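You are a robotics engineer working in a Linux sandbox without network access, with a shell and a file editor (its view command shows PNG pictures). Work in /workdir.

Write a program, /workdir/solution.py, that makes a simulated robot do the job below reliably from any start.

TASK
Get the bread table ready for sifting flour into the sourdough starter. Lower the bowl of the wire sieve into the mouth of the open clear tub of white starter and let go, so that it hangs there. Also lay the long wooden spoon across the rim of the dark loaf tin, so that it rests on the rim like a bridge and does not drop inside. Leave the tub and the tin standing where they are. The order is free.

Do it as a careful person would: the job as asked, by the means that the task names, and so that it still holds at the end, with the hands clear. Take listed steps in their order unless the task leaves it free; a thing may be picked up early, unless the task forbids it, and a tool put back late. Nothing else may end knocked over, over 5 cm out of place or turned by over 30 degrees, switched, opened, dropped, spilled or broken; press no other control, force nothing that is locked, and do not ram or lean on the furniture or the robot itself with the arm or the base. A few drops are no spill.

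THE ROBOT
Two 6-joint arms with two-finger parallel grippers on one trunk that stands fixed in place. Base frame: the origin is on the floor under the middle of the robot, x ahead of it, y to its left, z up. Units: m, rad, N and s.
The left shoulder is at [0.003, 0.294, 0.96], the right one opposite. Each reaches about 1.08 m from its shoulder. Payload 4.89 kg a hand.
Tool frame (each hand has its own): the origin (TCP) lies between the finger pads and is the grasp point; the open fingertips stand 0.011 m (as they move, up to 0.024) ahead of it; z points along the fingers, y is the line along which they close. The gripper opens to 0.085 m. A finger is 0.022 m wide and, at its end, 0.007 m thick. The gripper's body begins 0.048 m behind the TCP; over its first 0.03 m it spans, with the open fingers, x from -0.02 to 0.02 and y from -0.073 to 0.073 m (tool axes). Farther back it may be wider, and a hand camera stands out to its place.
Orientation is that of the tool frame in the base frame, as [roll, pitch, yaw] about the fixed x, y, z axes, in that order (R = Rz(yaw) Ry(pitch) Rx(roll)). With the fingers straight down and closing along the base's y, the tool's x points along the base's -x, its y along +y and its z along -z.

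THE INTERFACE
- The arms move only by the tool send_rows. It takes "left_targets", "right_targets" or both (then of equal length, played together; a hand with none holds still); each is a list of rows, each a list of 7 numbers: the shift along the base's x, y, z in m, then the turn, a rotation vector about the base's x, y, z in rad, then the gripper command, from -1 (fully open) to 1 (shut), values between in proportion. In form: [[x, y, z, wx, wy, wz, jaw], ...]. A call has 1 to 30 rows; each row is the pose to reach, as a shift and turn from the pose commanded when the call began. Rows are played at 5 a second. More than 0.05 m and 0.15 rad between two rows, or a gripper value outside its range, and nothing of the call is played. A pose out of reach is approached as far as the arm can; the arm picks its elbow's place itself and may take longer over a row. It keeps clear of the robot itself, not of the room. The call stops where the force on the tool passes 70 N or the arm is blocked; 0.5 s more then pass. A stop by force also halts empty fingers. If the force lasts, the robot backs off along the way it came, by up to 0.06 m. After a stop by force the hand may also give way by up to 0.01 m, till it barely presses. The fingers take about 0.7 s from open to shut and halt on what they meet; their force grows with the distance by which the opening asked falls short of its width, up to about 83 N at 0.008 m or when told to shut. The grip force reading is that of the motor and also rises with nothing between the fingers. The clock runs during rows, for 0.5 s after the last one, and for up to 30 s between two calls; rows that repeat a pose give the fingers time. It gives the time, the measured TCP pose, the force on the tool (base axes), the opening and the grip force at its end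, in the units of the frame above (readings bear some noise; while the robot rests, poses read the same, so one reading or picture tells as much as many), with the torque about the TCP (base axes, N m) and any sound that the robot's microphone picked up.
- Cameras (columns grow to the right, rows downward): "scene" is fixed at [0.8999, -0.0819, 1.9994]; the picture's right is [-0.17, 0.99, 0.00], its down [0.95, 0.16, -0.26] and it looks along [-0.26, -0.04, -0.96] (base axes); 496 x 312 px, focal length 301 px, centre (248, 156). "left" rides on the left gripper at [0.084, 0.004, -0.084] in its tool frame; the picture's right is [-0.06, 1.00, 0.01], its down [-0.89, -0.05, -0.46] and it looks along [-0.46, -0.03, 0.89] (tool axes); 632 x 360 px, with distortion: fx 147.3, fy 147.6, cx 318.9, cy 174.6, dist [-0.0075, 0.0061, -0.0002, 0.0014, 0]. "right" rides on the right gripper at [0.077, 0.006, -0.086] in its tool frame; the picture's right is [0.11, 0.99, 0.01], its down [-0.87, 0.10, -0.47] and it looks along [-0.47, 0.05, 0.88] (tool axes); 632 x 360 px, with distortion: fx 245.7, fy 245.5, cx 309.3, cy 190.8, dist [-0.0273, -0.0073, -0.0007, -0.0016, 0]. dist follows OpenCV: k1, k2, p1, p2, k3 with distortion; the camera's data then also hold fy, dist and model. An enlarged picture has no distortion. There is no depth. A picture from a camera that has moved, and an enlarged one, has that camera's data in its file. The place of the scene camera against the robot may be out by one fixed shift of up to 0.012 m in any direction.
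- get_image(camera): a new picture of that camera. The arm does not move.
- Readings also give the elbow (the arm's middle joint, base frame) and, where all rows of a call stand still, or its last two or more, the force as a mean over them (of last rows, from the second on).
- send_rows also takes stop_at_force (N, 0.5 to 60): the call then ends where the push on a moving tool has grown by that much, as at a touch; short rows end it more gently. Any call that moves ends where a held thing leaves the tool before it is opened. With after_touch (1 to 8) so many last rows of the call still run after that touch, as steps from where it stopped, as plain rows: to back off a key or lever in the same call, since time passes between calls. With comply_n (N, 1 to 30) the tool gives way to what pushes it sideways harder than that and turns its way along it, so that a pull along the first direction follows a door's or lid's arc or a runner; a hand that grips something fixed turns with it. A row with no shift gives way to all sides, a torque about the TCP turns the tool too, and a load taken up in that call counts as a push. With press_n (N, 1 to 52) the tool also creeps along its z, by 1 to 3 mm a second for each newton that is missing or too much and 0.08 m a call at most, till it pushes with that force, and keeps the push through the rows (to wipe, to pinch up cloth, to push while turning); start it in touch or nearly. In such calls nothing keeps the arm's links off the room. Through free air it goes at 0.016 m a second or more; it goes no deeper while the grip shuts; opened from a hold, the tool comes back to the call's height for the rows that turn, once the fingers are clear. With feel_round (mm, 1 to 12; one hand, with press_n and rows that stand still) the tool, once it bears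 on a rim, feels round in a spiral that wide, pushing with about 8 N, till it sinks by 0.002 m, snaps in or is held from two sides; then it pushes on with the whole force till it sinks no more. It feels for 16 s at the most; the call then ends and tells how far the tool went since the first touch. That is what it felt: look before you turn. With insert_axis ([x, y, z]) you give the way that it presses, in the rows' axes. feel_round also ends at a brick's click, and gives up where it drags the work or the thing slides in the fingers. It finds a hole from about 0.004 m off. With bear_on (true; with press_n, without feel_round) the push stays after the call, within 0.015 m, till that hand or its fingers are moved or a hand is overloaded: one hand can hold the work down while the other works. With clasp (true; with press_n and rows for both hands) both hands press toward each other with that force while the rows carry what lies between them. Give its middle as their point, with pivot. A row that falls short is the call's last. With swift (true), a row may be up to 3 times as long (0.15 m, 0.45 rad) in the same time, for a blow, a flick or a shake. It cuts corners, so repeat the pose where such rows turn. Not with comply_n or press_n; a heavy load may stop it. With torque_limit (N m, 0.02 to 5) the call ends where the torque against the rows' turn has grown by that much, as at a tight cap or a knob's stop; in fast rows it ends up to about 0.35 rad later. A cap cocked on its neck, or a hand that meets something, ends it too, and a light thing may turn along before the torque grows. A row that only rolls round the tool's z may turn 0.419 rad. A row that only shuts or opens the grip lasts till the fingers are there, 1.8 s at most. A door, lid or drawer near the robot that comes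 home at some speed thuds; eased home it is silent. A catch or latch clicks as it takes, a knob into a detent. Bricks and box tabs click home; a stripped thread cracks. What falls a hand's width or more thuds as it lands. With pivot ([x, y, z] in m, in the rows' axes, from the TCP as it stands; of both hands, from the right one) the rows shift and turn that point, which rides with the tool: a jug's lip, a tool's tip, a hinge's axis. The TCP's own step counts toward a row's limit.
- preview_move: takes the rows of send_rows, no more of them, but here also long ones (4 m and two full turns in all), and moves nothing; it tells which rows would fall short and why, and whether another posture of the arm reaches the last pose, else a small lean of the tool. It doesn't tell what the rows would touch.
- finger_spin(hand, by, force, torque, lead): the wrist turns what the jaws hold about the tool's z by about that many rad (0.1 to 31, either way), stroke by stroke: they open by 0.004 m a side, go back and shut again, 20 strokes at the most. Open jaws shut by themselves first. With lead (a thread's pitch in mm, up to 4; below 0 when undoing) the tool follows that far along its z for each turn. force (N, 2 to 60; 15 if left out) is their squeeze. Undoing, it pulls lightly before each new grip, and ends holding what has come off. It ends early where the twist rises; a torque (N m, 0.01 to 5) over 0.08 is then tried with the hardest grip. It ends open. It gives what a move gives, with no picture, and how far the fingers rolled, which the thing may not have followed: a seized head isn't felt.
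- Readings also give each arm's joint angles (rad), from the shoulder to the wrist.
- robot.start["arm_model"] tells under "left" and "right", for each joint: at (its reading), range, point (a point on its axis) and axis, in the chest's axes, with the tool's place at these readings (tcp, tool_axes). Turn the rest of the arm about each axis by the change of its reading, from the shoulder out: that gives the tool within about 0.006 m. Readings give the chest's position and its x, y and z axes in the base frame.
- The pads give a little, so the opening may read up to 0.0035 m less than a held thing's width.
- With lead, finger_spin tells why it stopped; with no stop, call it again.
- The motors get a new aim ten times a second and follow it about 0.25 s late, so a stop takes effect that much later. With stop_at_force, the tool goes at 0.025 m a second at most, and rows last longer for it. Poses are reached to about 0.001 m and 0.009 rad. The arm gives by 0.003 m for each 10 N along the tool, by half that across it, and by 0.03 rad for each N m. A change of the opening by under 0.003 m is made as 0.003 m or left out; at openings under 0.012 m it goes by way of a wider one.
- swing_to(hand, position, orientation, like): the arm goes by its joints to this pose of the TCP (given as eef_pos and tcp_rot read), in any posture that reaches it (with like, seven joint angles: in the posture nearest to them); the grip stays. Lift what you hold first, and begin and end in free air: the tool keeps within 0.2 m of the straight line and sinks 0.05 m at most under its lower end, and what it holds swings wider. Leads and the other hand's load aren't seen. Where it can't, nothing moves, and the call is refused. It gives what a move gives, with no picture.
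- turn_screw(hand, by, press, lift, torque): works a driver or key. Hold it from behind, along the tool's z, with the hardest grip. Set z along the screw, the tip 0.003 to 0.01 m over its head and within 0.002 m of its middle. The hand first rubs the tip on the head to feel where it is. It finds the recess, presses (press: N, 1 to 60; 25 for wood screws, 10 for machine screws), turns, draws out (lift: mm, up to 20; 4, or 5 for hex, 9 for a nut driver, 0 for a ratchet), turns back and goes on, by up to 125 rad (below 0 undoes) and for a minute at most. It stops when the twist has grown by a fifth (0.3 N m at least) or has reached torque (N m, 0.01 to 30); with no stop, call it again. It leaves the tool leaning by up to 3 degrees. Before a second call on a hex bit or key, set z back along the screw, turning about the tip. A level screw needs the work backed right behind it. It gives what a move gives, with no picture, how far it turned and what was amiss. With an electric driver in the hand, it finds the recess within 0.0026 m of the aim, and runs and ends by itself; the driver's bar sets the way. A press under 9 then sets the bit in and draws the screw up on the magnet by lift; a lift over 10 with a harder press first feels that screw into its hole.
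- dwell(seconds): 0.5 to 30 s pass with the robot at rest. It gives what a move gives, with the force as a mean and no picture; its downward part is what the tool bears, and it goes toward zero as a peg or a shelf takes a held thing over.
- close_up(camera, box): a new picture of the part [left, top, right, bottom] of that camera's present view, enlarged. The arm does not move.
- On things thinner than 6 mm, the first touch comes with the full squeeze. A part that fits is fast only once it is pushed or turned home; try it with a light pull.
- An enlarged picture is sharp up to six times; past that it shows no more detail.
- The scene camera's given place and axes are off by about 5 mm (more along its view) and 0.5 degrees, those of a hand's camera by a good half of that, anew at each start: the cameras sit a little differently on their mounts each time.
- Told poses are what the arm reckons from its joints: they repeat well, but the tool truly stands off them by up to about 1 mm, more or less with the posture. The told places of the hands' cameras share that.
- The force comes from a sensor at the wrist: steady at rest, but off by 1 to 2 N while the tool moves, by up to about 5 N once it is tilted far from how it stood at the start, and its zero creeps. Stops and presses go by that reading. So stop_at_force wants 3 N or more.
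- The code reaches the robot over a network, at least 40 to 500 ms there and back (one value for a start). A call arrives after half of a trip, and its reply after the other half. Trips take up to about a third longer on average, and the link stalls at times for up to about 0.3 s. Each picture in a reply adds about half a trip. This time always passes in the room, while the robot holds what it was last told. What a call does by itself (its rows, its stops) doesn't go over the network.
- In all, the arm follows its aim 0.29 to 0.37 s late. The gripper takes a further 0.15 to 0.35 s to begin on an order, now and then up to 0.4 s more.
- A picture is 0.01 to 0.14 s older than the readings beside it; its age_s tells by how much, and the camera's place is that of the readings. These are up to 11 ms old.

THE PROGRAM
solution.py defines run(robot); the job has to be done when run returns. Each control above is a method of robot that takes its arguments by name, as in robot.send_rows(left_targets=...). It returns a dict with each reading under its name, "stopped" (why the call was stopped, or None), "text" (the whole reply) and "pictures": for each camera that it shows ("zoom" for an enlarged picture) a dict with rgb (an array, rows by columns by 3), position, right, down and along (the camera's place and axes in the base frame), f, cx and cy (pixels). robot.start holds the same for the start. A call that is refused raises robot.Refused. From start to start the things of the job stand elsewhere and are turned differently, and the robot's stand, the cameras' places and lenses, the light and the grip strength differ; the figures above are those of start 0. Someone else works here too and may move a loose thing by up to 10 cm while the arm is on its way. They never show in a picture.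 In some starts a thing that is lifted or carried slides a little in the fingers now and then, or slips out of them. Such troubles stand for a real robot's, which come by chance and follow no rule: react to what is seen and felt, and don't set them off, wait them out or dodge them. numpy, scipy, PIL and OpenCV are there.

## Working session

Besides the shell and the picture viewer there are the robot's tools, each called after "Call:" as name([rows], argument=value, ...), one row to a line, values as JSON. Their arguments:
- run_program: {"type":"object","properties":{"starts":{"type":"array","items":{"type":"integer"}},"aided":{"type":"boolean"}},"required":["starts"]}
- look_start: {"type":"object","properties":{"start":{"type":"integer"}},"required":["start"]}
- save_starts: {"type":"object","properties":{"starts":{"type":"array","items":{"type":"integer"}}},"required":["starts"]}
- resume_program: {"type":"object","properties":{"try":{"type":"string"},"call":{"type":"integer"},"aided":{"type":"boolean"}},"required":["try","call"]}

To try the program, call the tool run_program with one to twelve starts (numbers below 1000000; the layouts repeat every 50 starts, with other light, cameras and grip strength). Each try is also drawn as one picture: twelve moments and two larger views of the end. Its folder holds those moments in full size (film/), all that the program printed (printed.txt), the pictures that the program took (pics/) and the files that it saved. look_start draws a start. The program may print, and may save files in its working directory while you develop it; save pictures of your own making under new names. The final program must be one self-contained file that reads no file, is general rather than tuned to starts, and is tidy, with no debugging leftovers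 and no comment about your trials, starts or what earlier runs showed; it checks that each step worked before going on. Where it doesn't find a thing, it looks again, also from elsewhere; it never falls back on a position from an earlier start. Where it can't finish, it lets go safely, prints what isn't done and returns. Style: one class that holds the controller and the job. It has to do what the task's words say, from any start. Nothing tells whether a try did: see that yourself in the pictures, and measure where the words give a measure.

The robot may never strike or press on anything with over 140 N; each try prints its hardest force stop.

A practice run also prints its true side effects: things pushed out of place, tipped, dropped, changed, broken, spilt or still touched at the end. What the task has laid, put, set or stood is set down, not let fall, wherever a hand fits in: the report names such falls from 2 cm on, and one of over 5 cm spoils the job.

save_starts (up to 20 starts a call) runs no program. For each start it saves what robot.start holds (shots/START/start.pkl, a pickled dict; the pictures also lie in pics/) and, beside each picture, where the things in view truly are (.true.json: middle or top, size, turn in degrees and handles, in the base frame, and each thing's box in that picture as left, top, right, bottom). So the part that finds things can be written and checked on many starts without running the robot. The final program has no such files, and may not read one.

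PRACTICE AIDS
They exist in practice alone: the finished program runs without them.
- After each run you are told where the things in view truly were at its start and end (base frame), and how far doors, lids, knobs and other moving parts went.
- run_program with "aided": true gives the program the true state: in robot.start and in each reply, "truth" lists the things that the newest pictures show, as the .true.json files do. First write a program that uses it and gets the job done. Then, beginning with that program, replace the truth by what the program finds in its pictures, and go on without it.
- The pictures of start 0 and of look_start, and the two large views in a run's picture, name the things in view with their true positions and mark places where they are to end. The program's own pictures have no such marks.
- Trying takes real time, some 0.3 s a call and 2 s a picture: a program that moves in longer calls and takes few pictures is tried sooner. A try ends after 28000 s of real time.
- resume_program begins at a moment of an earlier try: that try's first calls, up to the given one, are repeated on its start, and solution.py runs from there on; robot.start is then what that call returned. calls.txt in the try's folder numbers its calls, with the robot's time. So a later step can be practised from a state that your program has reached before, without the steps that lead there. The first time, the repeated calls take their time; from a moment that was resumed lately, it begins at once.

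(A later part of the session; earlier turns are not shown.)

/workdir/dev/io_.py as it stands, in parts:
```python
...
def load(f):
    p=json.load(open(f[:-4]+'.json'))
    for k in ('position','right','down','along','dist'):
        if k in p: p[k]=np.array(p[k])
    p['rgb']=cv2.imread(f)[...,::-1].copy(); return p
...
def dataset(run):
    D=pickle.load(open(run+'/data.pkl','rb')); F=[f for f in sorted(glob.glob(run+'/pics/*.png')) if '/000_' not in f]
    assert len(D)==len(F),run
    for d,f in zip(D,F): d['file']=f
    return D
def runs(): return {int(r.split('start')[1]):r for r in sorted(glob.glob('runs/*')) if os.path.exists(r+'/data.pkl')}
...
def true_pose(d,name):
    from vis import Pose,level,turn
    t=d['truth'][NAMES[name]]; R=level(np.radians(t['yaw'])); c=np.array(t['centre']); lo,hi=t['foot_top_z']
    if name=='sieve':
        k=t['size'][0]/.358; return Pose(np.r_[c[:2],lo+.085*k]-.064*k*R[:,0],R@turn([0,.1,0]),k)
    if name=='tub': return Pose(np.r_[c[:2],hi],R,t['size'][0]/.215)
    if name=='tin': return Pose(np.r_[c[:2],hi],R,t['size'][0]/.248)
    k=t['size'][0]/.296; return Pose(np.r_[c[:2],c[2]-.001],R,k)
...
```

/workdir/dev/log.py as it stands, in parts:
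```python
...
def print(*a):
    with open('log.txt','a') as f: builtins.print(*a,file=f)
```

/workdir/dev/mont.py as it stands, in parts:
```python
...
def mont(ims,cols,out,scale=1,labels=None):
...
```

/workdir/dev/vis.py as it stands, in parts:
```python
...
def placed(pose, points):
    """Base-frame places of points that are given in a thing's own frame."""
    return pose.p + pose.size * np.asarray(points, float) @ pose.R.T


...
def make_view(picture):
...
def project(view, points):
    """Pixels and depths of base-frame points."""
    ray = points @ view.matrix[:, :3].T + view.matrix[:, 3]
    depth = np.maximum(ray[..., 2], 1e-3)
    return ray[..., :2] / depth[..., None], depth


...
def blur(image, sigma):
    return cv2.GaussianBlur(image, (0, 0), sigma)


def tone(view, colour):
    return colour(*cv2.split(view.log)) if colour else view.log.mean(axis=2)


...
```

```bash
cd /workdir && cat dev/log.py dev/base.py dev/collect.py && cat dev/io_.py dev/mont.py
```

```text
import builtins
def print(*a):
    with open('log.txt','a') as f: builtins.print(*a,file=f)
import numpy as np, cv2
from scipy.spatial.transform import Rotation as Rot
Z=np.array([0,0,1.])
def unit(v): v=np.asarray(v,float); return v/np.linalg.norm(v)
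def heading(a): return np.array([np.cos(a),np.sin(a),0.])
def frame(x,z):
    z=unit(z); x=unit(x-z*(x@z)); return np.column_stack([x,np.cross(z,x),z])
def project(p,P):
    d=np.atleast_2d(P)-p['position']; z=d@p['along']; x=d@p['right']/z; y=d@p['down']/z
    if p.get('dist') is not None:
        k1,k2,p1,p2,k3=p['dist']; r=x*x+y*y; g=1+r*(k1+r*(k2+r*k3))
        x,y=x*g+2*p1*x*y+p2*(r+2*x*x),y*g+p1*(r+2*y*y)+2*p2*x*y
    return np.c_[p['cx']+p['f']*x,p['cy']+p.get('fy',p['f'])*y]
class C:
    def __init__(s,robot):
        s.r=robot; s.st=dict(robot.start); s.jaw={'left':-1,'right':-1}; s.mount={}
        for h in s.jaw:
            p=robot.start['pictures'][h]; t,R=s.pose(h)
            s.mount[h]=(R.T@(p['position']-t),R.T@np.column_stack([p['right'],p['down'],p['along']]))
    def pose(s,h): return np.array(s.st[h+'_eef_pos']),Rot.from_euler('xyz',s.st[h+'_tcp_rot']).as_matrix()
    def call(s,name,**k):
        r=getattr(s.r,name)(**k); s.st.update(r); return r
    def cam(s,h):
        p=dict(s.r.start['pictures'][h])
        if h!='scene':
            t,R=s.pose(h); A=R@s.mount[h][1]; p.update(position=t+R@s.mount[h][0],right=A[:,0],down=A[:,1],along=A[:,2])
        return p
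    def move(s,h,pos=None,R=None,jaw=None,step=.04,**k):
        if jaw is not None: s.jaw[h]=jaw
        t,R0=s.pose(h)
        pos=t if pos is None else np.asarray(pos); R=R0 if R is None else R
        w=Rot.from_matrix(R@R0.T).as_rotvec(); d=pos-t
        n=int(min(30,max(1,np.ceil(np.linalg.norm(d)/step),np.ceil(np.linalg.norm(w)/.13))))
        rows=[[*(d*i/n),*(w*i/n),s.jaw[h]] for i in range(1,n+1)]
        r=s.call('send_rows',**{h+'_targets':[[float(x) for x in q] for q in rows]},**k)
        t,R0=s.pose(h)
        print('move',h,pos.round(3),'err',(t-pos).round(4),round(Rot.from_matrix(R@R0.T).magnitude(),4),r['stopped'],'F',r[h+'_force'],'T',r[h+'_wrist_torque'],'w',r[h+'_width'],r[h+'_grip_force'],'t',r['clock'])
        return r
    def aim(s,h,eye,target,down=None):
        a=unit(np.array(target)-eye)
        d=Z if down is None else down
        d=unit(d-a*(d@a)); A=np.column_stack([np.cross(d,a),d,a]); R=A@s.mount[h][1].T
        return s.move(h,eye-R@s.mount[h][0],R)
    def zoom(s,h,c,rad):
        p=s.cam(h); u,v=project(p,c)[0]; k=p['f']*rad/((c-p['position'])@p['along'])
        H,W=p['rgb'].shape[:2]
        return s.call('close_up',camera=h,box=[int(max(0,u-k)),int(max(0,v-k)),int(min(W,u+k)),int(min(H,v+k))])
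def fk(m,q):
    R=np.eye(3);t=np.zeros(3);ax=[];pt=[]
    for a,p,d in zip(np.array(m['axis']),np.array(m['point']),q-np.array(m['at'])):
        ax.append(R@a);pt.append(R@p+t); r=cv2.Rodrigues(a*d)[0]; t=t+R@(p-r@p); R=R@r
    tcp=R@np.array(m['tcp'])+t; ax=np.array(ax)
    return tcp,R@np.array(m['tool_axes']).T,np.vstack([np.cross(ax,tcp-np.array(pt)).T,ax.T])
def ik(m,q,pos,R):
    q=np.array(q,float); lo,hi=np.array(m['range']).T
    for i in range(40):
        t,R0,J=fk(m,q); e=np.r_[pos-[0,0,.96]-t,cv2.Rodrigues(R@R0.T)[0].ravel()]
        if np.abs(e).max()<1e-3: return q if q[3]>.35 and abs(q[6])<2.9 else None
        d=J.T@np.linalg.solve(J@J.T+1e-4*np.eye(6),e); q=np.clip(q+d*min(1,.4/np.abs(d).max()),lo,hi)

import pickle
def run(robot):
    D=[]
    try: run2(robot,D)
    finally: pickle.dump(D,open('data.pkl','wb'))
def run2(robot,D):
    c=C(robot); M=robot.start['arm_model']; T={t['name']:t for t in robot.start['truth']}; n=[0]
    old=c.call
    def call(name,**k): n[0]+=1; return old(name,**k)
    c.call=call
    def keep(tag,cam,r):
        T.update({t['name']:t for t in r['truth']}); k,p=list(r['pictures'].items())[0]
        D.append(dict(tag=tag,cam=cam,file='%03d_%s.png'%(n[0],k),truth=dict(T),pose={h:c.pose(h) for h in c.jaw},width={h:c.st[h+'_width'] for h in c.jaw}))
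    def zoom(tag,cam,pts):
        p=c.cam(cam); uv=project(p,pts); H,W=p['rgb'].shape[:2]
        box=np.clip(np.r_[uv.min(0),uv.max(0)],0,[W,H,W,H]).astype(int).tolist()
        keep(tag,cam,c.call('close_up',camera=cam,box=box))
    def img(tag,cam): keep(tag,cam,c.call('get_image',camera=cam))
    def corners(name,m=.03):
        t=T[name]; R=frame(heading(np.radians(t['yaw'])),Z); e=np.array(t['size'])/2+[m,m,0]
        return np.array([t['centre']+R@(e*[np.cos(a),np.sin(a),z]) for a in np.arange(12)*np.pi/6 for z in (-1,1)])
    def park(h):
        p=c.pose(h)[0]
        if p[2]<zt+.28: c.move(h,[p[0],p[1],zt+.3])
        c.move(h,[.3,.42 if h=='left' else -.42,zt+.42],frame(heading(np.pi),-Z),jaw=-1)
    def look(h,name,tag,dist=.34):
        t=T[name]; g=np.r_[t['centre'][:2],t['foot_top_z'][1]]; b=np.array(M[h]['point'][0]); f=unit((g-b)*[1,1,0])
        for tilt in (0,.15,.3,.45,.6,.75):
            R=frame(-f,f*np.sin(tilt)-Z*np.cos(tilt)); eye=g-dist*R@[-np.sin(.3),0,np.cos(.3)]
            P=[eye-R@c.mount[h][0]+R[:,1]*y for y in (-.075,.075)]
            if all(ik(M[h],c.st[h+'_joint angles'],p,R) is not None for p in P): break
        print('look',name,tilt)
        for i,p in enumerate(P): c.move(h,p,R,jaw=-1); zoom(tag+str(i),h,corners(name))
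    zt=T['sieve']['foot_top_z'][0]
    park('left'); park('right')
    p=c.cam('scene'); H,W=p['rgb'].shape[:2]
    uv=project(p,np.array([[.62,-.05,zt+.05]+.52*heading(a) for a in np.arange(16)*np.pi/8])); lo=np.clip(uv.min(0),0,[W,H]); hi=np.clip(uv.max(0),0,[W,H])
    img('full','scene')
    for i in range(2):
        for j in range(3):
            a=lo+(hi-lo)*[i/2,j/3]-5; b=lo+(hi-lo)*[(i+1)/2,(j+1)/3]+5
            keep('tile','scene',c.call('close_up',camera='scene',box=np.clip(np.r_[a,b],0,[W,H,W,H]).astype(int).tolist()))
    for name in ('sieve','starter tub','wooden spoon','loaf tin'): zoom(name.split()[-1]+'S','scene',corners(name,.04))
    h='right'; q0=robot.start['right_joint angles']
    look(h,'starter tub','tub',.32); look(h,'sieve','sieve')
    def sv(T):
        t=T['sieve']; s=t['size'][1]/.175; a=np.radians(t['yaw']); d=heading(a); tl=.1
        x=d*np.cos(tl)-Z*np.sin(tl); S=frame(x,Z-x*x[2])
        o=np.array(t['centre'])-.065*s*d; o[2]=t['foot_top_z'][0]+.085*s
        return o,S,s
    o,S,s=sv(T); b=T['starter tub']; best=None
    for flip in (1,-1):
      for tilt in (0,.3,-.3):
        G=frame(np.array([flip,0,0.]),-Z)@Rot.from_euler('y',tilt).as_matrix(); g=np.array([.147*s,0,.002])
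        q=ik(M[h],q0,o+S@g+.1*Z,S@G)
        if q is None: continue
        for k in range(4):
            P=frame(heading(np.radians(b['yaw']+90*k)),Z); m=np.r_[b['centre'][:2],b['foot_top_z'][1]]
            q2=ik(M[h],q,m+P@g+.13*Z,P@G)
            if q2 is None: continue
            cost=abs(q2[6]-q[6])+abs(tilt)*3+(flip>0)-min(q[3],q2[3],1.2)
            if best is None or cost<best[0]: best=cost,G,g,k,flip,tilt
    _,G,g,k,flip,tilt=best; print('plan',k,flip,tilt)
    c.move(h,o+S@g+.22*Z,S@G); img('sieve_above',h); o,S,s=sv(T)
    c.move(h,o+S@g+.07*Z,S@G,jaw=-.2); img('sieve_hover',h); o,S,s=sv(T)
    c.move(h,o+S@g+.05*Z,S@G); c.move(h,o+S@g,S@G,stop_at_force=6); img('sieve_at',h); c.move(h,jaw=1); img('sieve_shut',h)
    b=T['starter tub']; P=frame(heading(np.radians(b['yaw']+90*k)),Z); m=np.r_[b['centre'][:2],b['foot_top_z'][1]]
    p=o+S@g; p[2]=m[2]+.13; r=c.move(h,p,step=.03); img('sieve_lifted',h)
    if r[h+'_width']>.01:
        r=c.move(h,m+P@g+.13*Z,P@G,step=.03); img('sieve_over',h); zoom('sieve_overS','scene',np.vstack([corners('sieve'),corners('starter tub')]))
    if r[h+'_width']>.01:
        b=T['starter tub']; m=np.r_[b['centre'][:2],b['foot_top_z'][1]]
        off=P@np.r_[np.random.default_rng().uniform(-.013,.013,2),0]; print('OFF',(P.T@off).round(4)); m=m+off
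        c.move(h,m+P@g+.11*Z,P@G); c.move(h,m+P@g-.02*Z,P@G,stop_at_force=4); img('sieve_set',h); print('SETZ',round((c.pose(h)[0]-m-P@g)[2],4))
    c.move(h,jaw=-.3); c.move(h,c.pose(h)[0]+.1*Z); park(h); img('mid','scene'); zoom('hungS','scene',np.vstack([corners('sieve'),corners('starter tub')]))
    look(h,'sieve','hung',.3); park(h)
    h='left'; q0=robot.start['left_joint angles']
    zoom('tinW','scene',corners('loaf tin',.12))
    look(h,'loaf tin','tin'); look(h,'wooden spoon','spoon')
    def sp(T):
        t=T['wooden spoon']; return np.r_[t['centre'][:2],t['foot_top_z'][0]],frame(heading(np.radians(t['yaw'])),Z)
    o,S=sp(T); b=T['loaf tin']; best=None
    for flip in (1,-1):
      for tilt in (0,.3,-.3,.5,-.5):
        G=frame(np.array([flip,0,0.]),-Z)@Rot.from_euler('y',tilt).as_matrix(); g=np.array([.02,0,.0275])
        q=ik(M[h],q0,o+S@g+.15*Z,S@G)
        if q is None: continue
        for k in (1,3):
            P=frame(heading(np.radians(b['yaw']+90*k)),Z); m=np.r_[b['centre'][:2],b['foot_top_z'][1]]
            q2=ik(M[h],q,m+P@g+.1*Z,P@G)
            if q2 is None: continue
            cost=abs(q2[6]-q[6])+abs(tilt)*8-min(q[3],q2[3],1.2)
            if best is None or cost<best[0]: best=cost,G,g,k,flip,tilt
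    if best is None: print('no plan'); return
    _,G,g,k,flip,tilt=best; print('plan',k,flip,tilt)
    c.move(h,o+S@g+.17*Z,S@G); img('spoon_above',h); o,S=sp(T)
    c.move(h,o+S@g+.06*Z,S@G,jaw=0); img('spoon_hover',h); o,S=sp(T)
    c.move(h,o+S@g+.03*Z,S@G); c.move(h,o+S@g-.02*Z,S@G,stop_at_force=4); print('TOUCHZ',tilt,round(c.pose(h)[0][2]-zt,4)); c.move(h,c.pose(h)[0]+.004*Z); img('spoon_at',h); c.move(h,jaw=1); img('spoon_shut',h)
    b=T['loaf tin']; P=frame(heading(np.radians(b['yaw']+90*k)),Z); m=np.r_[b['centre'][:2],b['foot_top_z'][1]]
    r=c.move(h,o+S@g+.17*Z,step=.03); img('spoon_lifted',h)
    if r[h+'_width']>.004:
        c.move(h,None,P@G); r=c.move(h,m+P@g+.1*Z,P@G,step=.03); img('spoon_over',h)
    if r[h+'_width']>.004:
        b=T['loaf tin']; m=np.r_[b['centre'][:2],b['foot_top_z'][1]]
        c.move(h,m+P@g+.04*Z,P@G); c.move(h,m+P@g-.02*Z,P@G,stop_at_force=4); img('spoon_set',h)
    c.move(h,jaw=0); c.move(h,c.pose(h)[0]+.1*Z); look(h,'wooden spoon','laid'); park(h); zoom('laidS','scene',corners('loaf tin',.12))
import json,glob,cv2,numpy as np
def load(f):
    p=json.load(open(f[:-4]+'.json'))
    for k in ('position','right','down','along','dist'):
        if k in p: p[k]=np.array(p[k])
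    p['rgb']=cv2.imread(f)[...,::-1].copy(); return p
import pickle,os
def dataset(run):
    D=pickle.load(open(run+'/data.pkl','rb')); F=[f for f in sorted(glob.glob(run+'/pics/*.png')) if '/000_' not in f]
    assert len(D)==len(F),run
    for d,f in zip(D,F): d['file']=f
    return D
def runs(): return {int(r.split('start')[1]):r for r in sorted(glob.glob('runs/*')) if os.path.exists(r+'/data.pkl')}
NAMES={'sieve':'sieve','tub':'starter tub','spoon':'wooden spoon','tin':'loaf tin'}
def true_pose(d,name):
    from vis import Pose,level,turn
    t=d['truth'][NAMES[name]]; R=level(np.radians(t['yaw'])); c=np.array(t['centre']); lo,hi=t['foot_top_z']
    if name=='sieve':
        k=t['size'][0]/.358; return Pose(np.r_[c[:2],lo+.085*k]-.064*k*R[:,0],R@turn([0,.1,0]),k)
    if name=='tub': return Pose(np.r_[c[:2],hi],R,t['size'][0]/.215)
    if name=='tin': return Pose(np.r_[c[:2],hi],R,t['size'][0]/.248)
    k=t['size'][0]/.296; return Pose(np.r_[c[:2],c[2]-.001],R,k)
def overlay(v,shape,pose,col=(0,0,255),im=None):
    from vis import project,placed
    if im is None:
        im=np.clip(np.exp(v.log)-15,0,255).astype(np.uint8)[...,::-1].copy(); im[v.free==0,1]=90
    for u in project(v,placed(pose,shape.points))[0]:
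        if np.abs(u).max()<5000: cv2.circle(im,(int(round(u[0])),int(round(u[1]))),1,col,-1)
    return im
def dview(d):
    from vis import make_view,hide_gripper,Pose
    v=make_view(load(d['file']))
    if d['cam']!='scene': hide_gripper(v,Pose(*d['pose'][d['cam']]),d['width'][d['cam']])
    return v
import cv2,numpy as np,sys
def mont(ims,cols,out,scale=1,labels=None):
    ims=[cv2.resize(i,None,fx=scale,fy=scale,interpolation=cv2.INTER_CUBIC if scale>1 else cv2.INTER_AREA) if scale!=1 else i.copy() for i in ims]
    H=max(i.shape[0] for i in ims);W=max(i.shape[1] for i in ims)
    rows=(len(ims)+cols-1)//cols
    M=np.zeros((rows*H,cols*W,3),np.uint8)
    for k,i in enumerate(ims):
        if i.ndim==2:i=cv2.cvtColor(i,cv2.COLOR_GRAY2BGR)
        if labels: cv2.putText(i,str(labels[k]),(4,18),0,0.6,(0,255,255),2)
        M[k//cols*H:k//cols*H+i.shape[0],k%cols*W:k%cols*W+i.shape[1]]=i
    cv2.imwrite(out,M)
```

```bash
cd /workdir && for f in t2 t3 t4 t5; do echo "## $f"; cat dev/$f.py; done; python3 -c "
import pickle
s=pickle.load(open('shots/0/start.pkl','rb'))
print(s.keys()); print(s['arm_model'])
print({k:(v if k!='rgb' else v.shape) for k,v in s['pictures']['left'].items()})
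"; ls shots/0 shots/0/pics
```

```text
## t2
import sys,time; sys.path.insert(0,'dev')
from io_ import *; from vis import *
from multiprocessing import Pool
cv2.setNumThreads(1)
def job(a):
    s,r=a; D=dataset(r); V=[make_view(load(d['file'])) for d in D if d['tag']=='tile']; out=f'{s:3d}'
    for name,sw in (('sieve',np.pi),('tub',np.pi/2),('spoon',np.pi),('tin',np.pi/2)):
        T=true_pose(D[0],name); t0=time.time()
        g=Pose(np.array([.62,-.05,T.p[2]+np.random.uniform(-.015,.015)]),turn([0,.1*(name=='sieve'),0]),.97)
        m=search(V,OUTLINES[name],g,.48,(.9,.96,1.02) if name in('sieve','tub') else (.9,.97,1.04,1.11),sw,cell=.004,keep=2)
        dy=(np.degrees(yaw_of(m[0].pose)-yaw_of(T))+np.degrees(sw))%np.degrees(2*sw)-np.degrees(sw)
        out+=f' | {name} {1000*np.linalg.norm((m[0].pose.p-T.p)[:2]):4.0f} {dy:4.0f} {m[0].share:.2f} {m[1].share:.2f} {time.time()-t0:.0f}s'
    return out
with Pool(2) as P:
    for o in P.imap(job,runs().items()): print(o)
## t3
import sys,time; sys.path.insert(0,'dev')
from io_ import *; from vis import *; from mont import *
from multiprocessing import Pool
cv2.setNumThreads(1); np.set_printoptions(linewidth=200,suppress=True)
def job(a):
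    s,r,name=a; D={d['tag']:d for d in dataset(r)}; V=[make_view(load(D[name+k]['file'])) for k in '01']
    T=true_pose(D[name+'0'],name); sh=OUTLINES[name]; rng=np.random.default_rng(s)
    g=Pose(T.p+rng.uniform(-1,1,3)*[.018,.018,.025],level(rng.uniform(-.06,.06))@T.R,T.size*rng.uniform(.96,1.04))
    ms=[search([v],sh,g,.05,g.size*np.linspace(.88,1.12,7),.12)[0] for v in V]
    p=triangulate(V,[m.pose.p for m in ms]); g=Pose(p,ms[0].pose.R,np.mean([m.pose.size*np.linalg.norm(p-v.eye)/np.linalg.norm(m.pose.p-v.eye) for m,v in zip(ms,V)]))
    tl={'sieve':(.1,.1),'spoon':(0,.1)}.get(name,(0,0))
    m=fit(V,sh,g,[.02,.02,.02,*tl,.1,.05]); w=np.degrees(Rotation.from_matrix(T.R.T@m.pose.R).as_rotvec())
    return s,np.r_[1000*(m.pose.p-T.p),w,100*(m.pose.size/T.size-1),100*m.share,100*np.array(fit.detail),100*ms[0].share,100*ms[1].share,1000*np.linalg.norm(g.p-m.pose.p)],overlay(V[0],sh,m.pose),fit.res
ims=[]
with Pool(2) as P:
  for name in OUTLINES:
    O=P.map(job,[(s,r,name) for s,r in runs().items()]); A=np.array([o[1] for o in O]); print(name)
    for f in (np.mean,np.std,np.min,np.max): print(' ',f.__name__,f(A,0).round(1))
    k=np.argsort(A[:,7]); ims+=[O[i][2] for i in (k[0],k[1],k[-1])]; print('  worst',[O[i][0] for i in k[:3]])
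    G=np.array([o[3][0].reshape(2,-1) for o in O]).reshape(-1,len(OUTLINES[name].part)); print('  res',[round(1000*np.median(G[:,OUTLINES[name].part==k]),2) for k in np.unique(OUTLINES[name].part)])
mont(ims,3,'dev/m1.png',scale=.8)
## t4
import sys,time; sys.path.insert(0,'dev')
from io_ import *; from vis import *; from mont import *
from multiprocessing import Pool
cv2.setNumThreads(1); np.set_printoptions(linewidth=200,suppress=True)
def job(a):
    s,r,name=a; D={d['tag']:d for d in dataset(r)}; V=[dview(D[name+k]) for k in '01']
    T=true_pose(D[name+'0'],name); sh=OUTLINES[name]
    g=fit(V,sh,T,[.02,.02,.02,.1*(name=='sieve'),.1,.1,.05]).pose; out=f'{s}'; ims=[]
    for t in ('hover','at','lifted','over'):
        d=D.get(name+'_'+t)
        if d is None: continue
        v=dview(d); tool=Pose(*d['pose'][d['cam']])
        if t in('hover','at'):
            m=fit([v],sh,g,[.01,.01,.003,.01,.02,.03,0],windows=(.005,.004,.003,.002),slack=0); q=g
            if t=='at': held=compose(inverse(tool),m.pose)
        else:
            q=compose(tool,held); m=fit([v],sh,q,[.01,.01,.02,.05,.15,.05,0],windows=(.005,.004,.003,.002),slack=0)
        out+=f' | {t} {m.share:.2f} {"/".join(str(int(100*x)) for x in fit.detail[:2])} '+','.join(f'{x:.0f}' for x in np.r_[1000*q.R.T@(m.pose.p-q.p),np.degrees(q.R.T@turn_between(q.R,m.pose.R))[1:]])
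        ims.append(overlay(v,sh,m.pose))
    return out,ims
ims=[]
with Pool(2) as P:
  for name in ('sieve','spoon'):
    O=P.map(job,[(s,r,name) for s,r in runs().items()]); print(name)
    for o in O[::2 if name=='sieve' else 1]: print(o[0])
    for k in (0,7): ims+=O[k][1]
mont(ims,4,'dev/m1.png',scale=.6)
## t5
import sys,time; sys.path.insert(0,'dev')
from io_ import *; from vis import *; from mont import *
from multiprocessing import Pool
cv2.setNumThreads(1); np.set_printoptions(linewidth=200,suppress=True)
def stereo(V,sh,g,tl):
    ms=[search([v],sh,g,.05,g.size*np.linspace(.88,1.12,7),.2)[0] for v in V]
    p=triangulate(V,[m.pose.p for m in ms]); g=Pose(p,ms[0].pose.R,np.mean([m.pose.size*np.linalg.norm(p-v.eye)/np.linalg.norm(m.pose.p-v.eye) for m,v in zip(ms,V)]))
    return fit(V,sh,g,[.02,.02,.02,*tl,.1,.05])
def job(a):
    s,r=a; D={d['tag']:d for d in dataset(r)}; out=f'{s}'; ims=[]
    if 'sieve_set' in D:
        T=true_pose(D['hung0'],'tub'); g=T._replace(R=level(yaw_of(true_pose(D['hung0'],'sieve')))); V=[dview(D['hung'+k]) for k in '01']
        m=stereo(V,OUTLINES['sieve'],g,(.1,.1)); out+=f' hung {m.share:.2f} {(1000*(m.pose.p-T.p)).round()} {np.degrees(g.R.T@turn_between(g.R,m.pose.R)).round()}'
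        for t in ('sieve_over','sieve_overS'):
            v=dview(D[t]); T=true_pose(D[t],'tub'); m0=search([v],OUTLINES['tub'],T,.13,[T.size],.4)[0]; m=fit([v],OUTLINES['tub'],m0.pose,[.01,.01,.004,0,0,.05,0],slack=0)
            out+=f' |{m0.share:.2f} {m.share:.2f} {1000*np.linalg.norm(m.pose.p-T.p):.0f}'
    if 'spoon_set' in D:
        T=true_pose(D['laid0'],'spoon'); V=[dview(D['laid'+k]) for k in '01']
        m=stereo(V,OUTLINES['spoon'],T,(0,.1)); out+=f' laid {m.share:.2f} {(1000*(m.pose.p-T.p)).round()} {np.degrees(T.R.T@turn_between(T.R,m.pose.R)).round()[1]}'; ims.append((m.share,overlay(V[0],OUTLINES['spoon'],m.pose)))
        t='spoon_over'; v=dview(D[t]); T=true_pose(D[t],'tin'); m0=search([v],OUTLINES['tin'],T,.13,[T.size],.4)[0]; m=fit([v],OUTLINES['tin'],m0.pose,[.01,.01,.004,0,0,.05,0],slack=0)
        out+=f' |{m0.share:.2f} {m.share:.2f} {1000*np.linalg.norm(m.pose.p-T.p):.0f}'
    return out.replace('. ',' ').replace('  ',' '),ims
with Pool(2) as P: O=P.map(job,runs().items())
for o in O: print(o[0])
mont([i[1] for i in sorted(sum([o[1] for o in O],[]),key=lambda x:x[0])[:6]],3,'dev/m1.png',scale=.7)
dict_keys(['stopped', 'text', 'clock', 'left_eef_pos', 'left_tcp_rot', 'left_force', 'left_wrist_torque', 'left_width', 'left_grip_force', 'left_joint angles', 'left_elbow', 'right_eef_pos', 'right_tcp_rot', 'right_force', 'right_wrist_torque', 'right_width', 'right_grip_force', 'right_joint angles', 'right_elbow', 'chest position', 'chest axes', 'pictures', 'arm_model'])
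{'left': {'at': [0.42569, -0.16703, 0.0, 1.36397, 1.19642, 1.57062, 0.42569], 'range': [[-2.96706, 2.96706], [-1.65806, 1.95477], [0.0, 0.0], [0.03491, 2.86234], [-1.15192, 4.76475], [-2.96706, 2.96706], [-3.05433, 3.05433]], 'point': [[0.06, 0.42, 0.0], [0.003, 0.2943, 0.0], [0.003, 0.2943, 0.0], [-0.0073, 0.4428, 0.4191], [0.3251, 0.2921, 0.5623], [0.2726, 0.1765, 0.5623], [0.3637, 0.1352, 0.4622]], 'axis': [[0.0, 0.0, -1.0], [0.4129, 0.9108, 0.0], [0.0, 0.0, 0.0], [0.4129, 0.9108, 0.0], [-0.4129, -0.9108, 0.0], [0.9108, -0.4129, -0.0005], [0.0005, -0.0001, 1.0]], 'slides': [False, False, False, False, False, False, False], 'tcp': [0.3636, 0.1352, 0.3202], 'tool_axes': [[-1.0, 0.0, 0.0005], [0.0, 1.0, 0.0001], [-0.0005, 0.0001, -1.0]]}, 'right': {'at': [0.17104, -0.18204, 0.0, 1.37602, 1.19468, 1.57097, 0.17087], 'range': [[-2.96706, 2.96706], [-1.65806, 1.95477], [0.0, 0.0], [0.03491, 2.86234], [-1.15192, 4.76475], [-2.96706, 2.96706], [-3.05433, 3.05433]], 'point': [[0.06, -0.42, 0.0], [0.0365, -0.284, 0.0], [0.0365, -0.284, 0.0], [-0.017, -0.4262, 0.418], [0.3422, -0.3642, 0.5622], [0.3205, -0.239, 0.5622], [0.4192, -0.222, 0.4623]], 'axis': [[0.0, 0.0, 1.0], [-0.1702, 0.9854, 0.0], [0.0, 0.0, 0.0], [-0.1702, 0.9854, 0.0], [0.1702, -0.9854, 0.0], [-0.9854, -0.1702, -0.0007], [0.0008, 0.0, -1.0]], 'slides': [False, False, False, False, False, False, False], 'tcp': [0.4193, -0.222, 0.3202], 'tool_axes': [[-1.0, -0.0002, -0.0008], [-0.0002, 1.0, 0.0], [0.0008, 0.0, -1.0]]}}
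{'position': array([0.2813, 0.1397, 1.3649]), 'right': array([ 0.0588,  0.9983, -0.0053]), 'down': array([ 0.8883, -0.0499,  0.4566]), 'along': array([ 0.4555, -0.0315, -0.8897]), 'f': 147.3, 'cx': 318.9, 'cy': 174.6, 'fy': 147.6, 'dist': array([-0.0075,  0.0061, -0.0002,  0.0014,  0.    ]), 'model': 'radial', 'age_s': 0.043, 'rgb': (360, 632, 3)}
shots/0:
pics
start.pkl

shots/0/pics:
000_left.json
000_left.png
000_left.true.json
000_right.json
000_right.png
000_right.true.json
000_scene.json
000_scene.png
000_scene.true.json
```

```bash
cd /workdir && export OMP_NUM_THREADS=1 && python3 -c "
import sys; sys.path.insert(0,'dev')
from io_ import *; from mont import mont
R=runs(); ims=[];L=[]
for s in sorted(R)[:12]:
    D=dataset(R[s]); ims.append(cv2.imread(D[0]['file'])); L.append(s)
mont(ims,3,'dev/m1.png',1.2,L)
"
```

```text
(no output)
```

View /workdir/dev/m1.png

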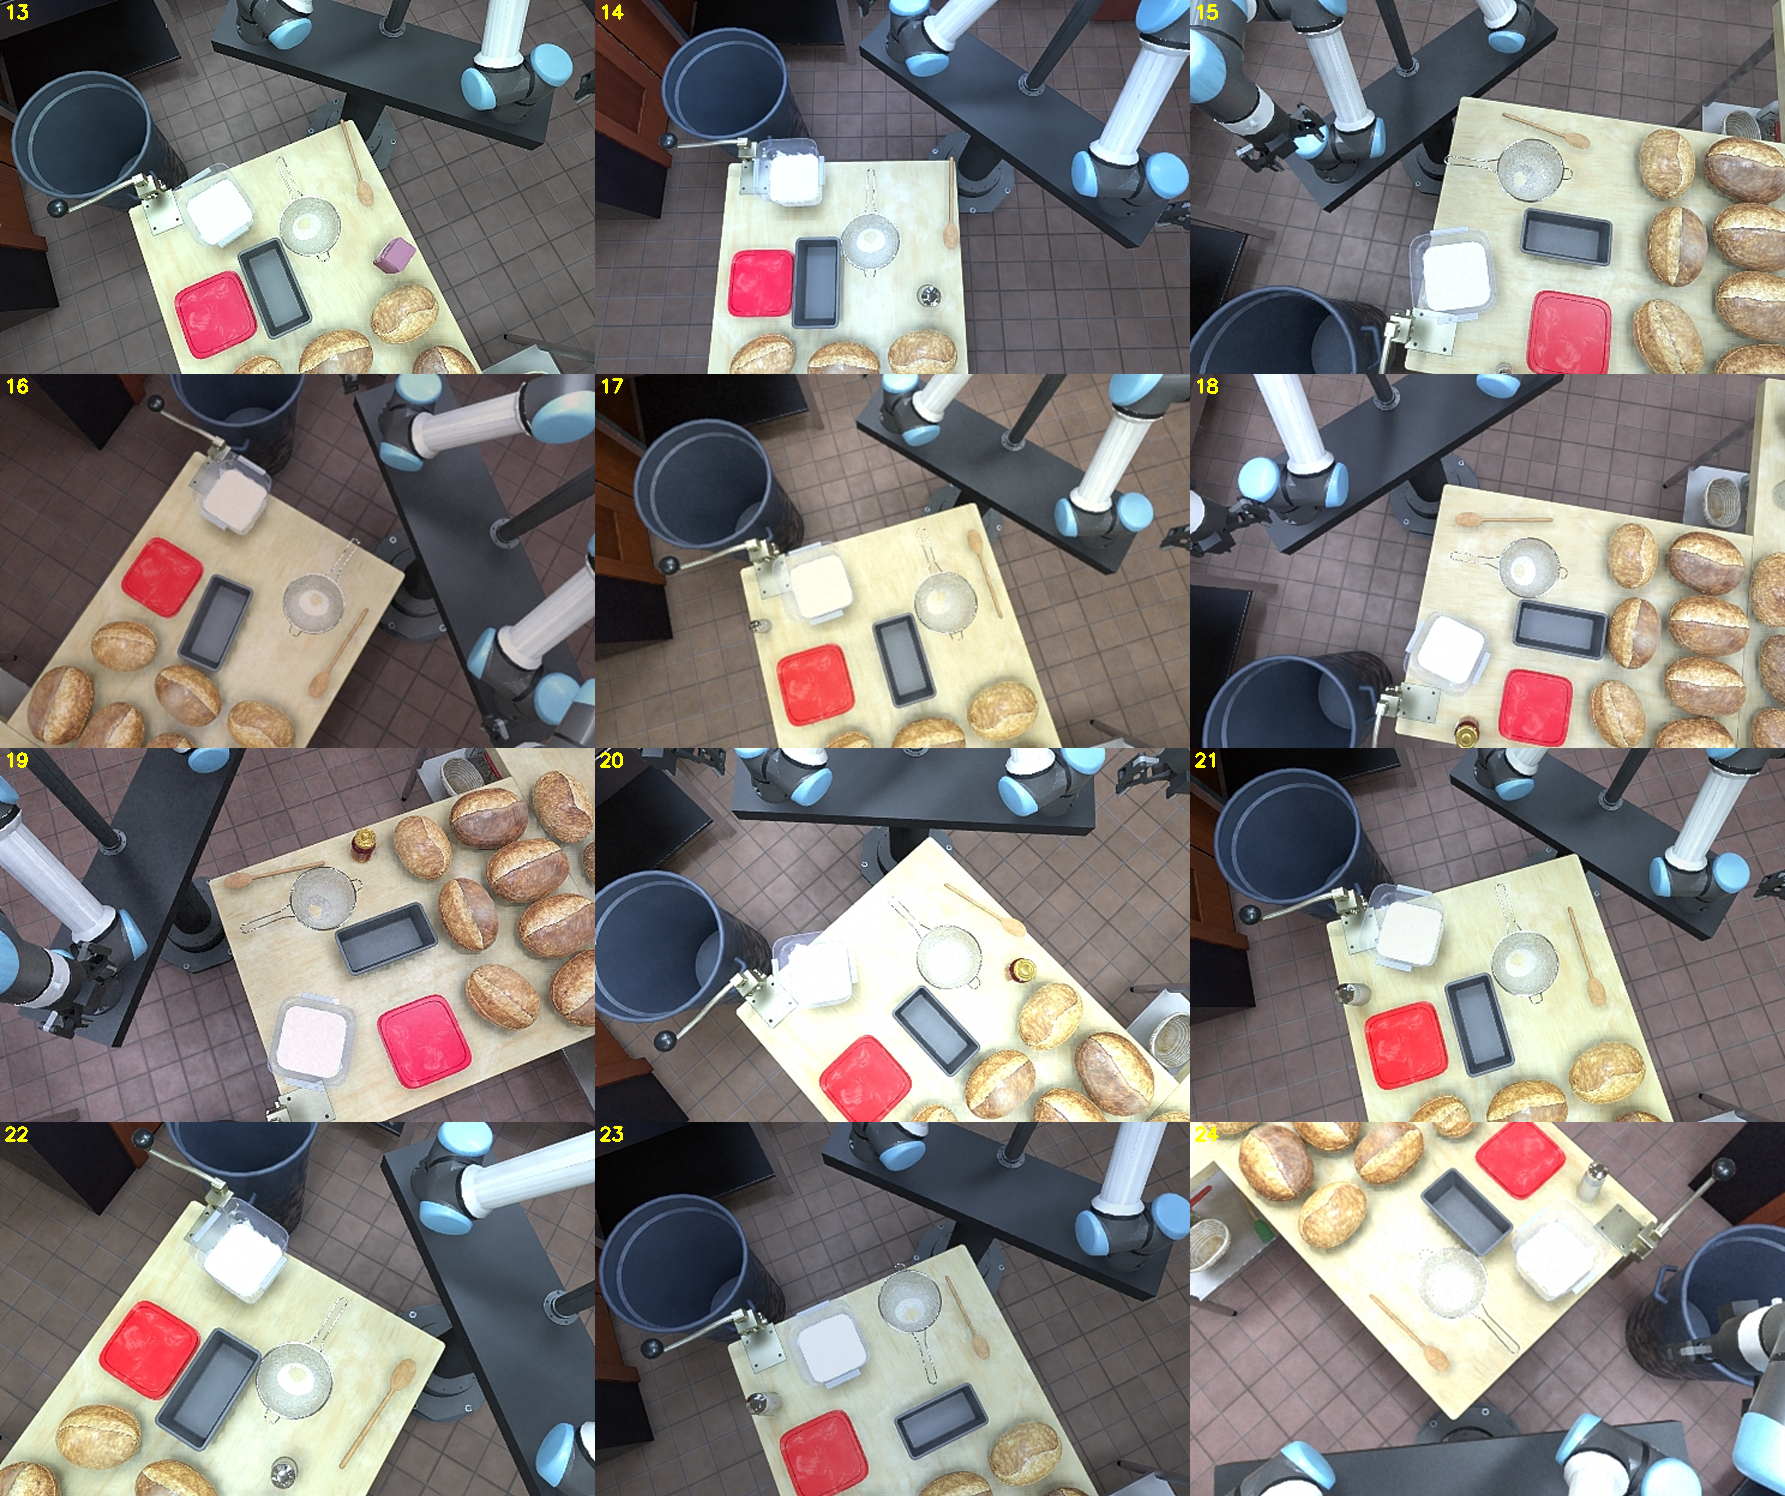

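```bash
cd /workdir && for r in runs/009_start1[6-9] runs/009_start2[0-3] runs/010_start3[0-3]; do echo $r; grep -A3 OFF $r/log.txt | sed 's/move right//; s/the force on the tool changed by as much as was asked/TOUCH/' | cut -c1-200; done; grep -h "plan" runs/009*/log.txt runs/010*/log.txt | sort | uniq -c | sort -rn | head -30
```

```text
runs/009_start16
OFF [-0.002   0.0128  0.    ]
 [ 0.514 -0.425  1.077] err [ 0.0001  0.0002 -0.0002] 0.0034 None F [-1.0, -0.3, -1.4] T [-0.09, -0.01, -0.01] w 0.0235 27.8 t 39.9
 [ 0.514 -0.425  0.947] err [-0.0005  0.0007  0.0077] 0.0026 stopped in row 4 (right hand): TOUCH; the commanded pose now lies on the row's line, as far along as the tool got F [0.5, 0.5, -2.2] T [-0.
SETZ -0.0123
runs/009_start17
OFF [0.0126 0.0014 0.    ]
 [ 0.66  -0.383  1.213] err [-0.0002  0.0001 -0.0003] 0.0044 None F [0.2, -0.1, -1.6] T [-0.14, 0.14, -0.01] w 0.0268 62.7 t 51.8
 [ 0.66  -0.383  1.083] err [0.0004 0.0014 0.0629] 0.0064 stopped in row 3 (right hand): TOUCH; the commanded pose now lies on the row's line, as far along as the tool got F [0.9, 1.4, -1.0] T [0.01, 
SETZ 0.0429
runs/009_start18
OFF [ 0.0016 -0.0129  0.    ]
 [ 0.583 -0.316  1.126] err [-0.      0.0006  0.0002] 0.0021 None F [0.5, 0.1, -1.1] T [-0.11, 0.21, 0.01] w 0.0248 48.9 t 38.0
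 [ 0.583 -0.316  0.996] err [ 0.0001 -0.0014  0.0418] 0.0128 stopped in row 3 (right hand): TOUCH; the commanded pose now lies on the row's line, as far along as the tool got F [1.7, -0.3, -1.8] T [-0
SETZ 0.0218
runs/009_start19
OFF [ 0.0105 -0.0078  0.    ]
 [ 0.517 -0.382  1.142] err [-0.0003  0.0003 -0.0007] 0.0092 None F [0.4, -0.4, -1.0] T [0.06, 0.13, 0.01] w 0.0249 74.0 t 41.1
 [ 0.517 -0.382  1.012] err [0.0009 0.0001 0.0519] 0.007 stopped in row 3 (right hand): TOUCH; the commanded pose now lies on the row's line, as far along as the tool got F [2.0, 0.1, -1.3] T [0.07, 0
SETZ 0.0319
runs/009_start20
OFF [0.0012 0.0051 0.    ]
 [ 0.514 -0.252  1.125] err [-0.0001  0.0004 -0.0007] 0.0062 None F [-0.3, 0.0, -1.9] T [-0.04, 0.12, 0.02] w 0.0244 55.7 t 45.1
 [ 0.514 -0.252  0.995] err [0.0004 0.0005 0.0265] 0.0076 stopped in row 4 (right hand): TOUCH; the commanded pose now lies on the row's line, as far along as the tool got F [1.7, 1.1, -0.8] T [-0.09,
SETZ 0.0065
runs/009_start21
OFF [-0.0075 -0.0053  0.    ]
 [ 0.604 -0.296  1.234] err [ 0.0004 -0.0007  0.0002] 0.0037 None F [-0.4, -0.5, -2.2] T [-0.02, 0.19, 0.02] w 0.0275 97.7 t 33.0
 [ 0.604 -0.296  1.104] err [ 0.     -0.0006  0.0442] 0.0037 stopped in row 3 (right hand): TOUCH; the commanded pose now lies on the row's line, as far along as the tool got F [-0.2, -0.3, -2.7] T [-
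SETZ 0.0242
runs/009_start22
OFF [-0.0054 -0.002   0.    ]
 [ 0.511 -0.423  1.115] err [-0.0003  0.0007  0.0003] 0.003 None F [-0.1, -0.1, -0.1] T [-0.04, 0.05, 0.0] w 0.0243 66.5 t 31.8
 [ 0.511 -0.423  0.985] err [-0.     -0.0002  0.0346] 0.0022 stopped in row 4 (right hand): TOUCH; the commanded pose now lies on the row's line, as far along as the tool got F [0.0, -0.3, -1.1] T [0.
SETZ 0.0146
runs/009_start23
OFF [0.001  0.0042 0.    ]
 [ 0.793 -0.105  1.114] err [ 0.0002  0.     -0.0009] 0.0035 None F [0.2, 0.1, -0.7] T [0.1, -0.04, 0.01] w 0.0244 68.6 t 44.6
 [ 0.793 -0.105  0.984] err [-0.     -0.0007  0.0267] 0.0135 stopped in row 4 (right hand): TOUCH; the commanded pose now lies on the row's line, as far along as the tool got F [0.9, -0.6, 0.5] T [0.0
SETZ 0.0067
runs/010_start30
OFF [-0.005  -0.0076  0.    ]
 [ 0.534 -0.356  1.223] err [-0.0004  0.0006  0.    ] 0.005 None F [-0.3, -0.3, -2.0] T [-0.1, 0.09, 0.01] w 0.0267 26.8 t 35.1
 [ 0.534 -0.356  1.093] err [-0.0002 -0.001   0.0341] 0.0098 stopped in row 4 (right hand): TOUCH; the commanded pose now lies on the row's line, as far along as the tool got F [-0.7, -1.6, -1.7] T [-
SETZ 0.0141
runs/010_start31
OFF [0.0113 0.0086 0.    ]
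 [ 0.528 -0.384  1.215] err [-0.0002  0.0002  0.    ] 0.0043 None F [-0.1, 0.4, -1.6] T [-0.15, 0.09, 0.0] w 0.0268 69.8 t 31.9
 [ 0.528 -0.384  1.085] err [0.0008 0.0003 0.0568] 0.0026 stopped in row 3 (right hand): TOUCH; the commanded pose now lies on the row's line, as far along as the tool got F [0.5, -0.7, -1.7] T [0.0, 
SETZ 0.0368
runs/010_start32
OFF [-0.0129  0.0005  0.    ]
 [ 0.608 -0.299  1.111] err [-0.0001  0.0003 -0.0001] 0.0084 None F [-0.1, 0.0, -0.3] T [-0.04, 0.0, -0.03] w 0.0244 38.8 t 45.9
 [ 0.608 -0.299  0.981] err [-0.0002 -0.0004  0.0548] 0.0072 stopped in row 3 (right hand): TOUCH; the commanded pose now lies on the row's line, as far along as the tool got F [0.1, 0.1, -1.1] T [-0.
SETZ 0.0348
runs/010_start33
OFF [-0.0123 -0.0051  0.    ]
 [ 0.742 -0.27   1.088] err [-0.0011 -0.0006 -0.0006] 0.0058 None F [0.0, 0.1, -0.4] T [0.01, -0.06, -0.01] w 0.0235 77.8 t 36.4
 [ 0.742 -0.27   0.958] err [ 0.0006 -0.0003  0.0556] 0.0058 stopped in row 3 (right hand): TOUCH; the commanded pose now lies on the row's line, as far along as the tool got F [1.2, 0.5, -0.1] T [0.0
SETZ 0.0356
     11 plan 3 1 0
      8 plan 3 -1 0
      7 plan 1 -1 0
      5 plan 0 -1 0
      4 plan 3 1 -0.3
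      3 plan 2 -1 0
      3 plan 1 -1 -0.3
      2 plan 1 1 0
      1 plan 3 1 -0.5
      1 plan 3 -1 0.3
      1 plan 1 1 -0.3
      1 plan 0 1 0
      1 plan 0 -1 0.3
```

```bash
cd /workdir && export OMP_NUM_THREADS=1 && cat > dev/t6.py <<'E'
import sys; sys.path.insert(0,'dev')
from io_ import *; from vis import *; from mont import mont
def fill(view,image,points,value):
    cv2.fillConvexPoly(image, cv2.convexHull(project(view, points)[0].astype(np.int32)), value)
def clutter_mask(view, things, table):
    hues = np.dstack([blur(tone(view, colour), 1) for colour in (lambda r,g,b: 3*(r-g), lambda r,g,b: g-b, lambda r,g,b: g/2)])
    between = np.zeros(view.free.shape, np.uint8)
    solids = [placed(pose, 1.1*OUTLINES[name].points) for name, pose in things.items()]
    fill(view, between, np.vstack(solids), 1)
    known=np.zeros_like(between)
    for points in solids: fill(view, known, np.r_[points, points*[1,1,0]+table*UP], 1)
    bare = np.linalg.norm(hues-np.median(hues[between>known],axis=0),axis=2)<0.16
    lab=ndimage.label(bare)[0]
    top=lab==np.bincount(lab[bare]).argmax()
    area=cv2.fillConvexPoly(np.zeros_like(known), cv2.convexHull(cv2.findNonZero(top.astype(np.uint8))), 1)
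    return (area>known)&~bare&~ndimage.binary_dilation(hues[...,0]>2,iterations=3)
R=runs(); ims=[];L=[]
for s in sorted(R)[6:26]:
    D=dataset(R[s]); v=make_view(load(D[0]['file'])); T={n:true_pose(D[0],n) for n in OUTLINES}
    m=clutter_mask(v,T,D[0]['truth']['sieve']['foot_top_z'][0]); im=cv2.imread(D[0]['file']); im[m]=im[m]//2+np.uint8([127,0,0]); ims.append(im); L.append(s)
mont(ims,4,'dev/m1.png',.9,L)
E
python3 dev/t6.py
```

```text
(no output)
```

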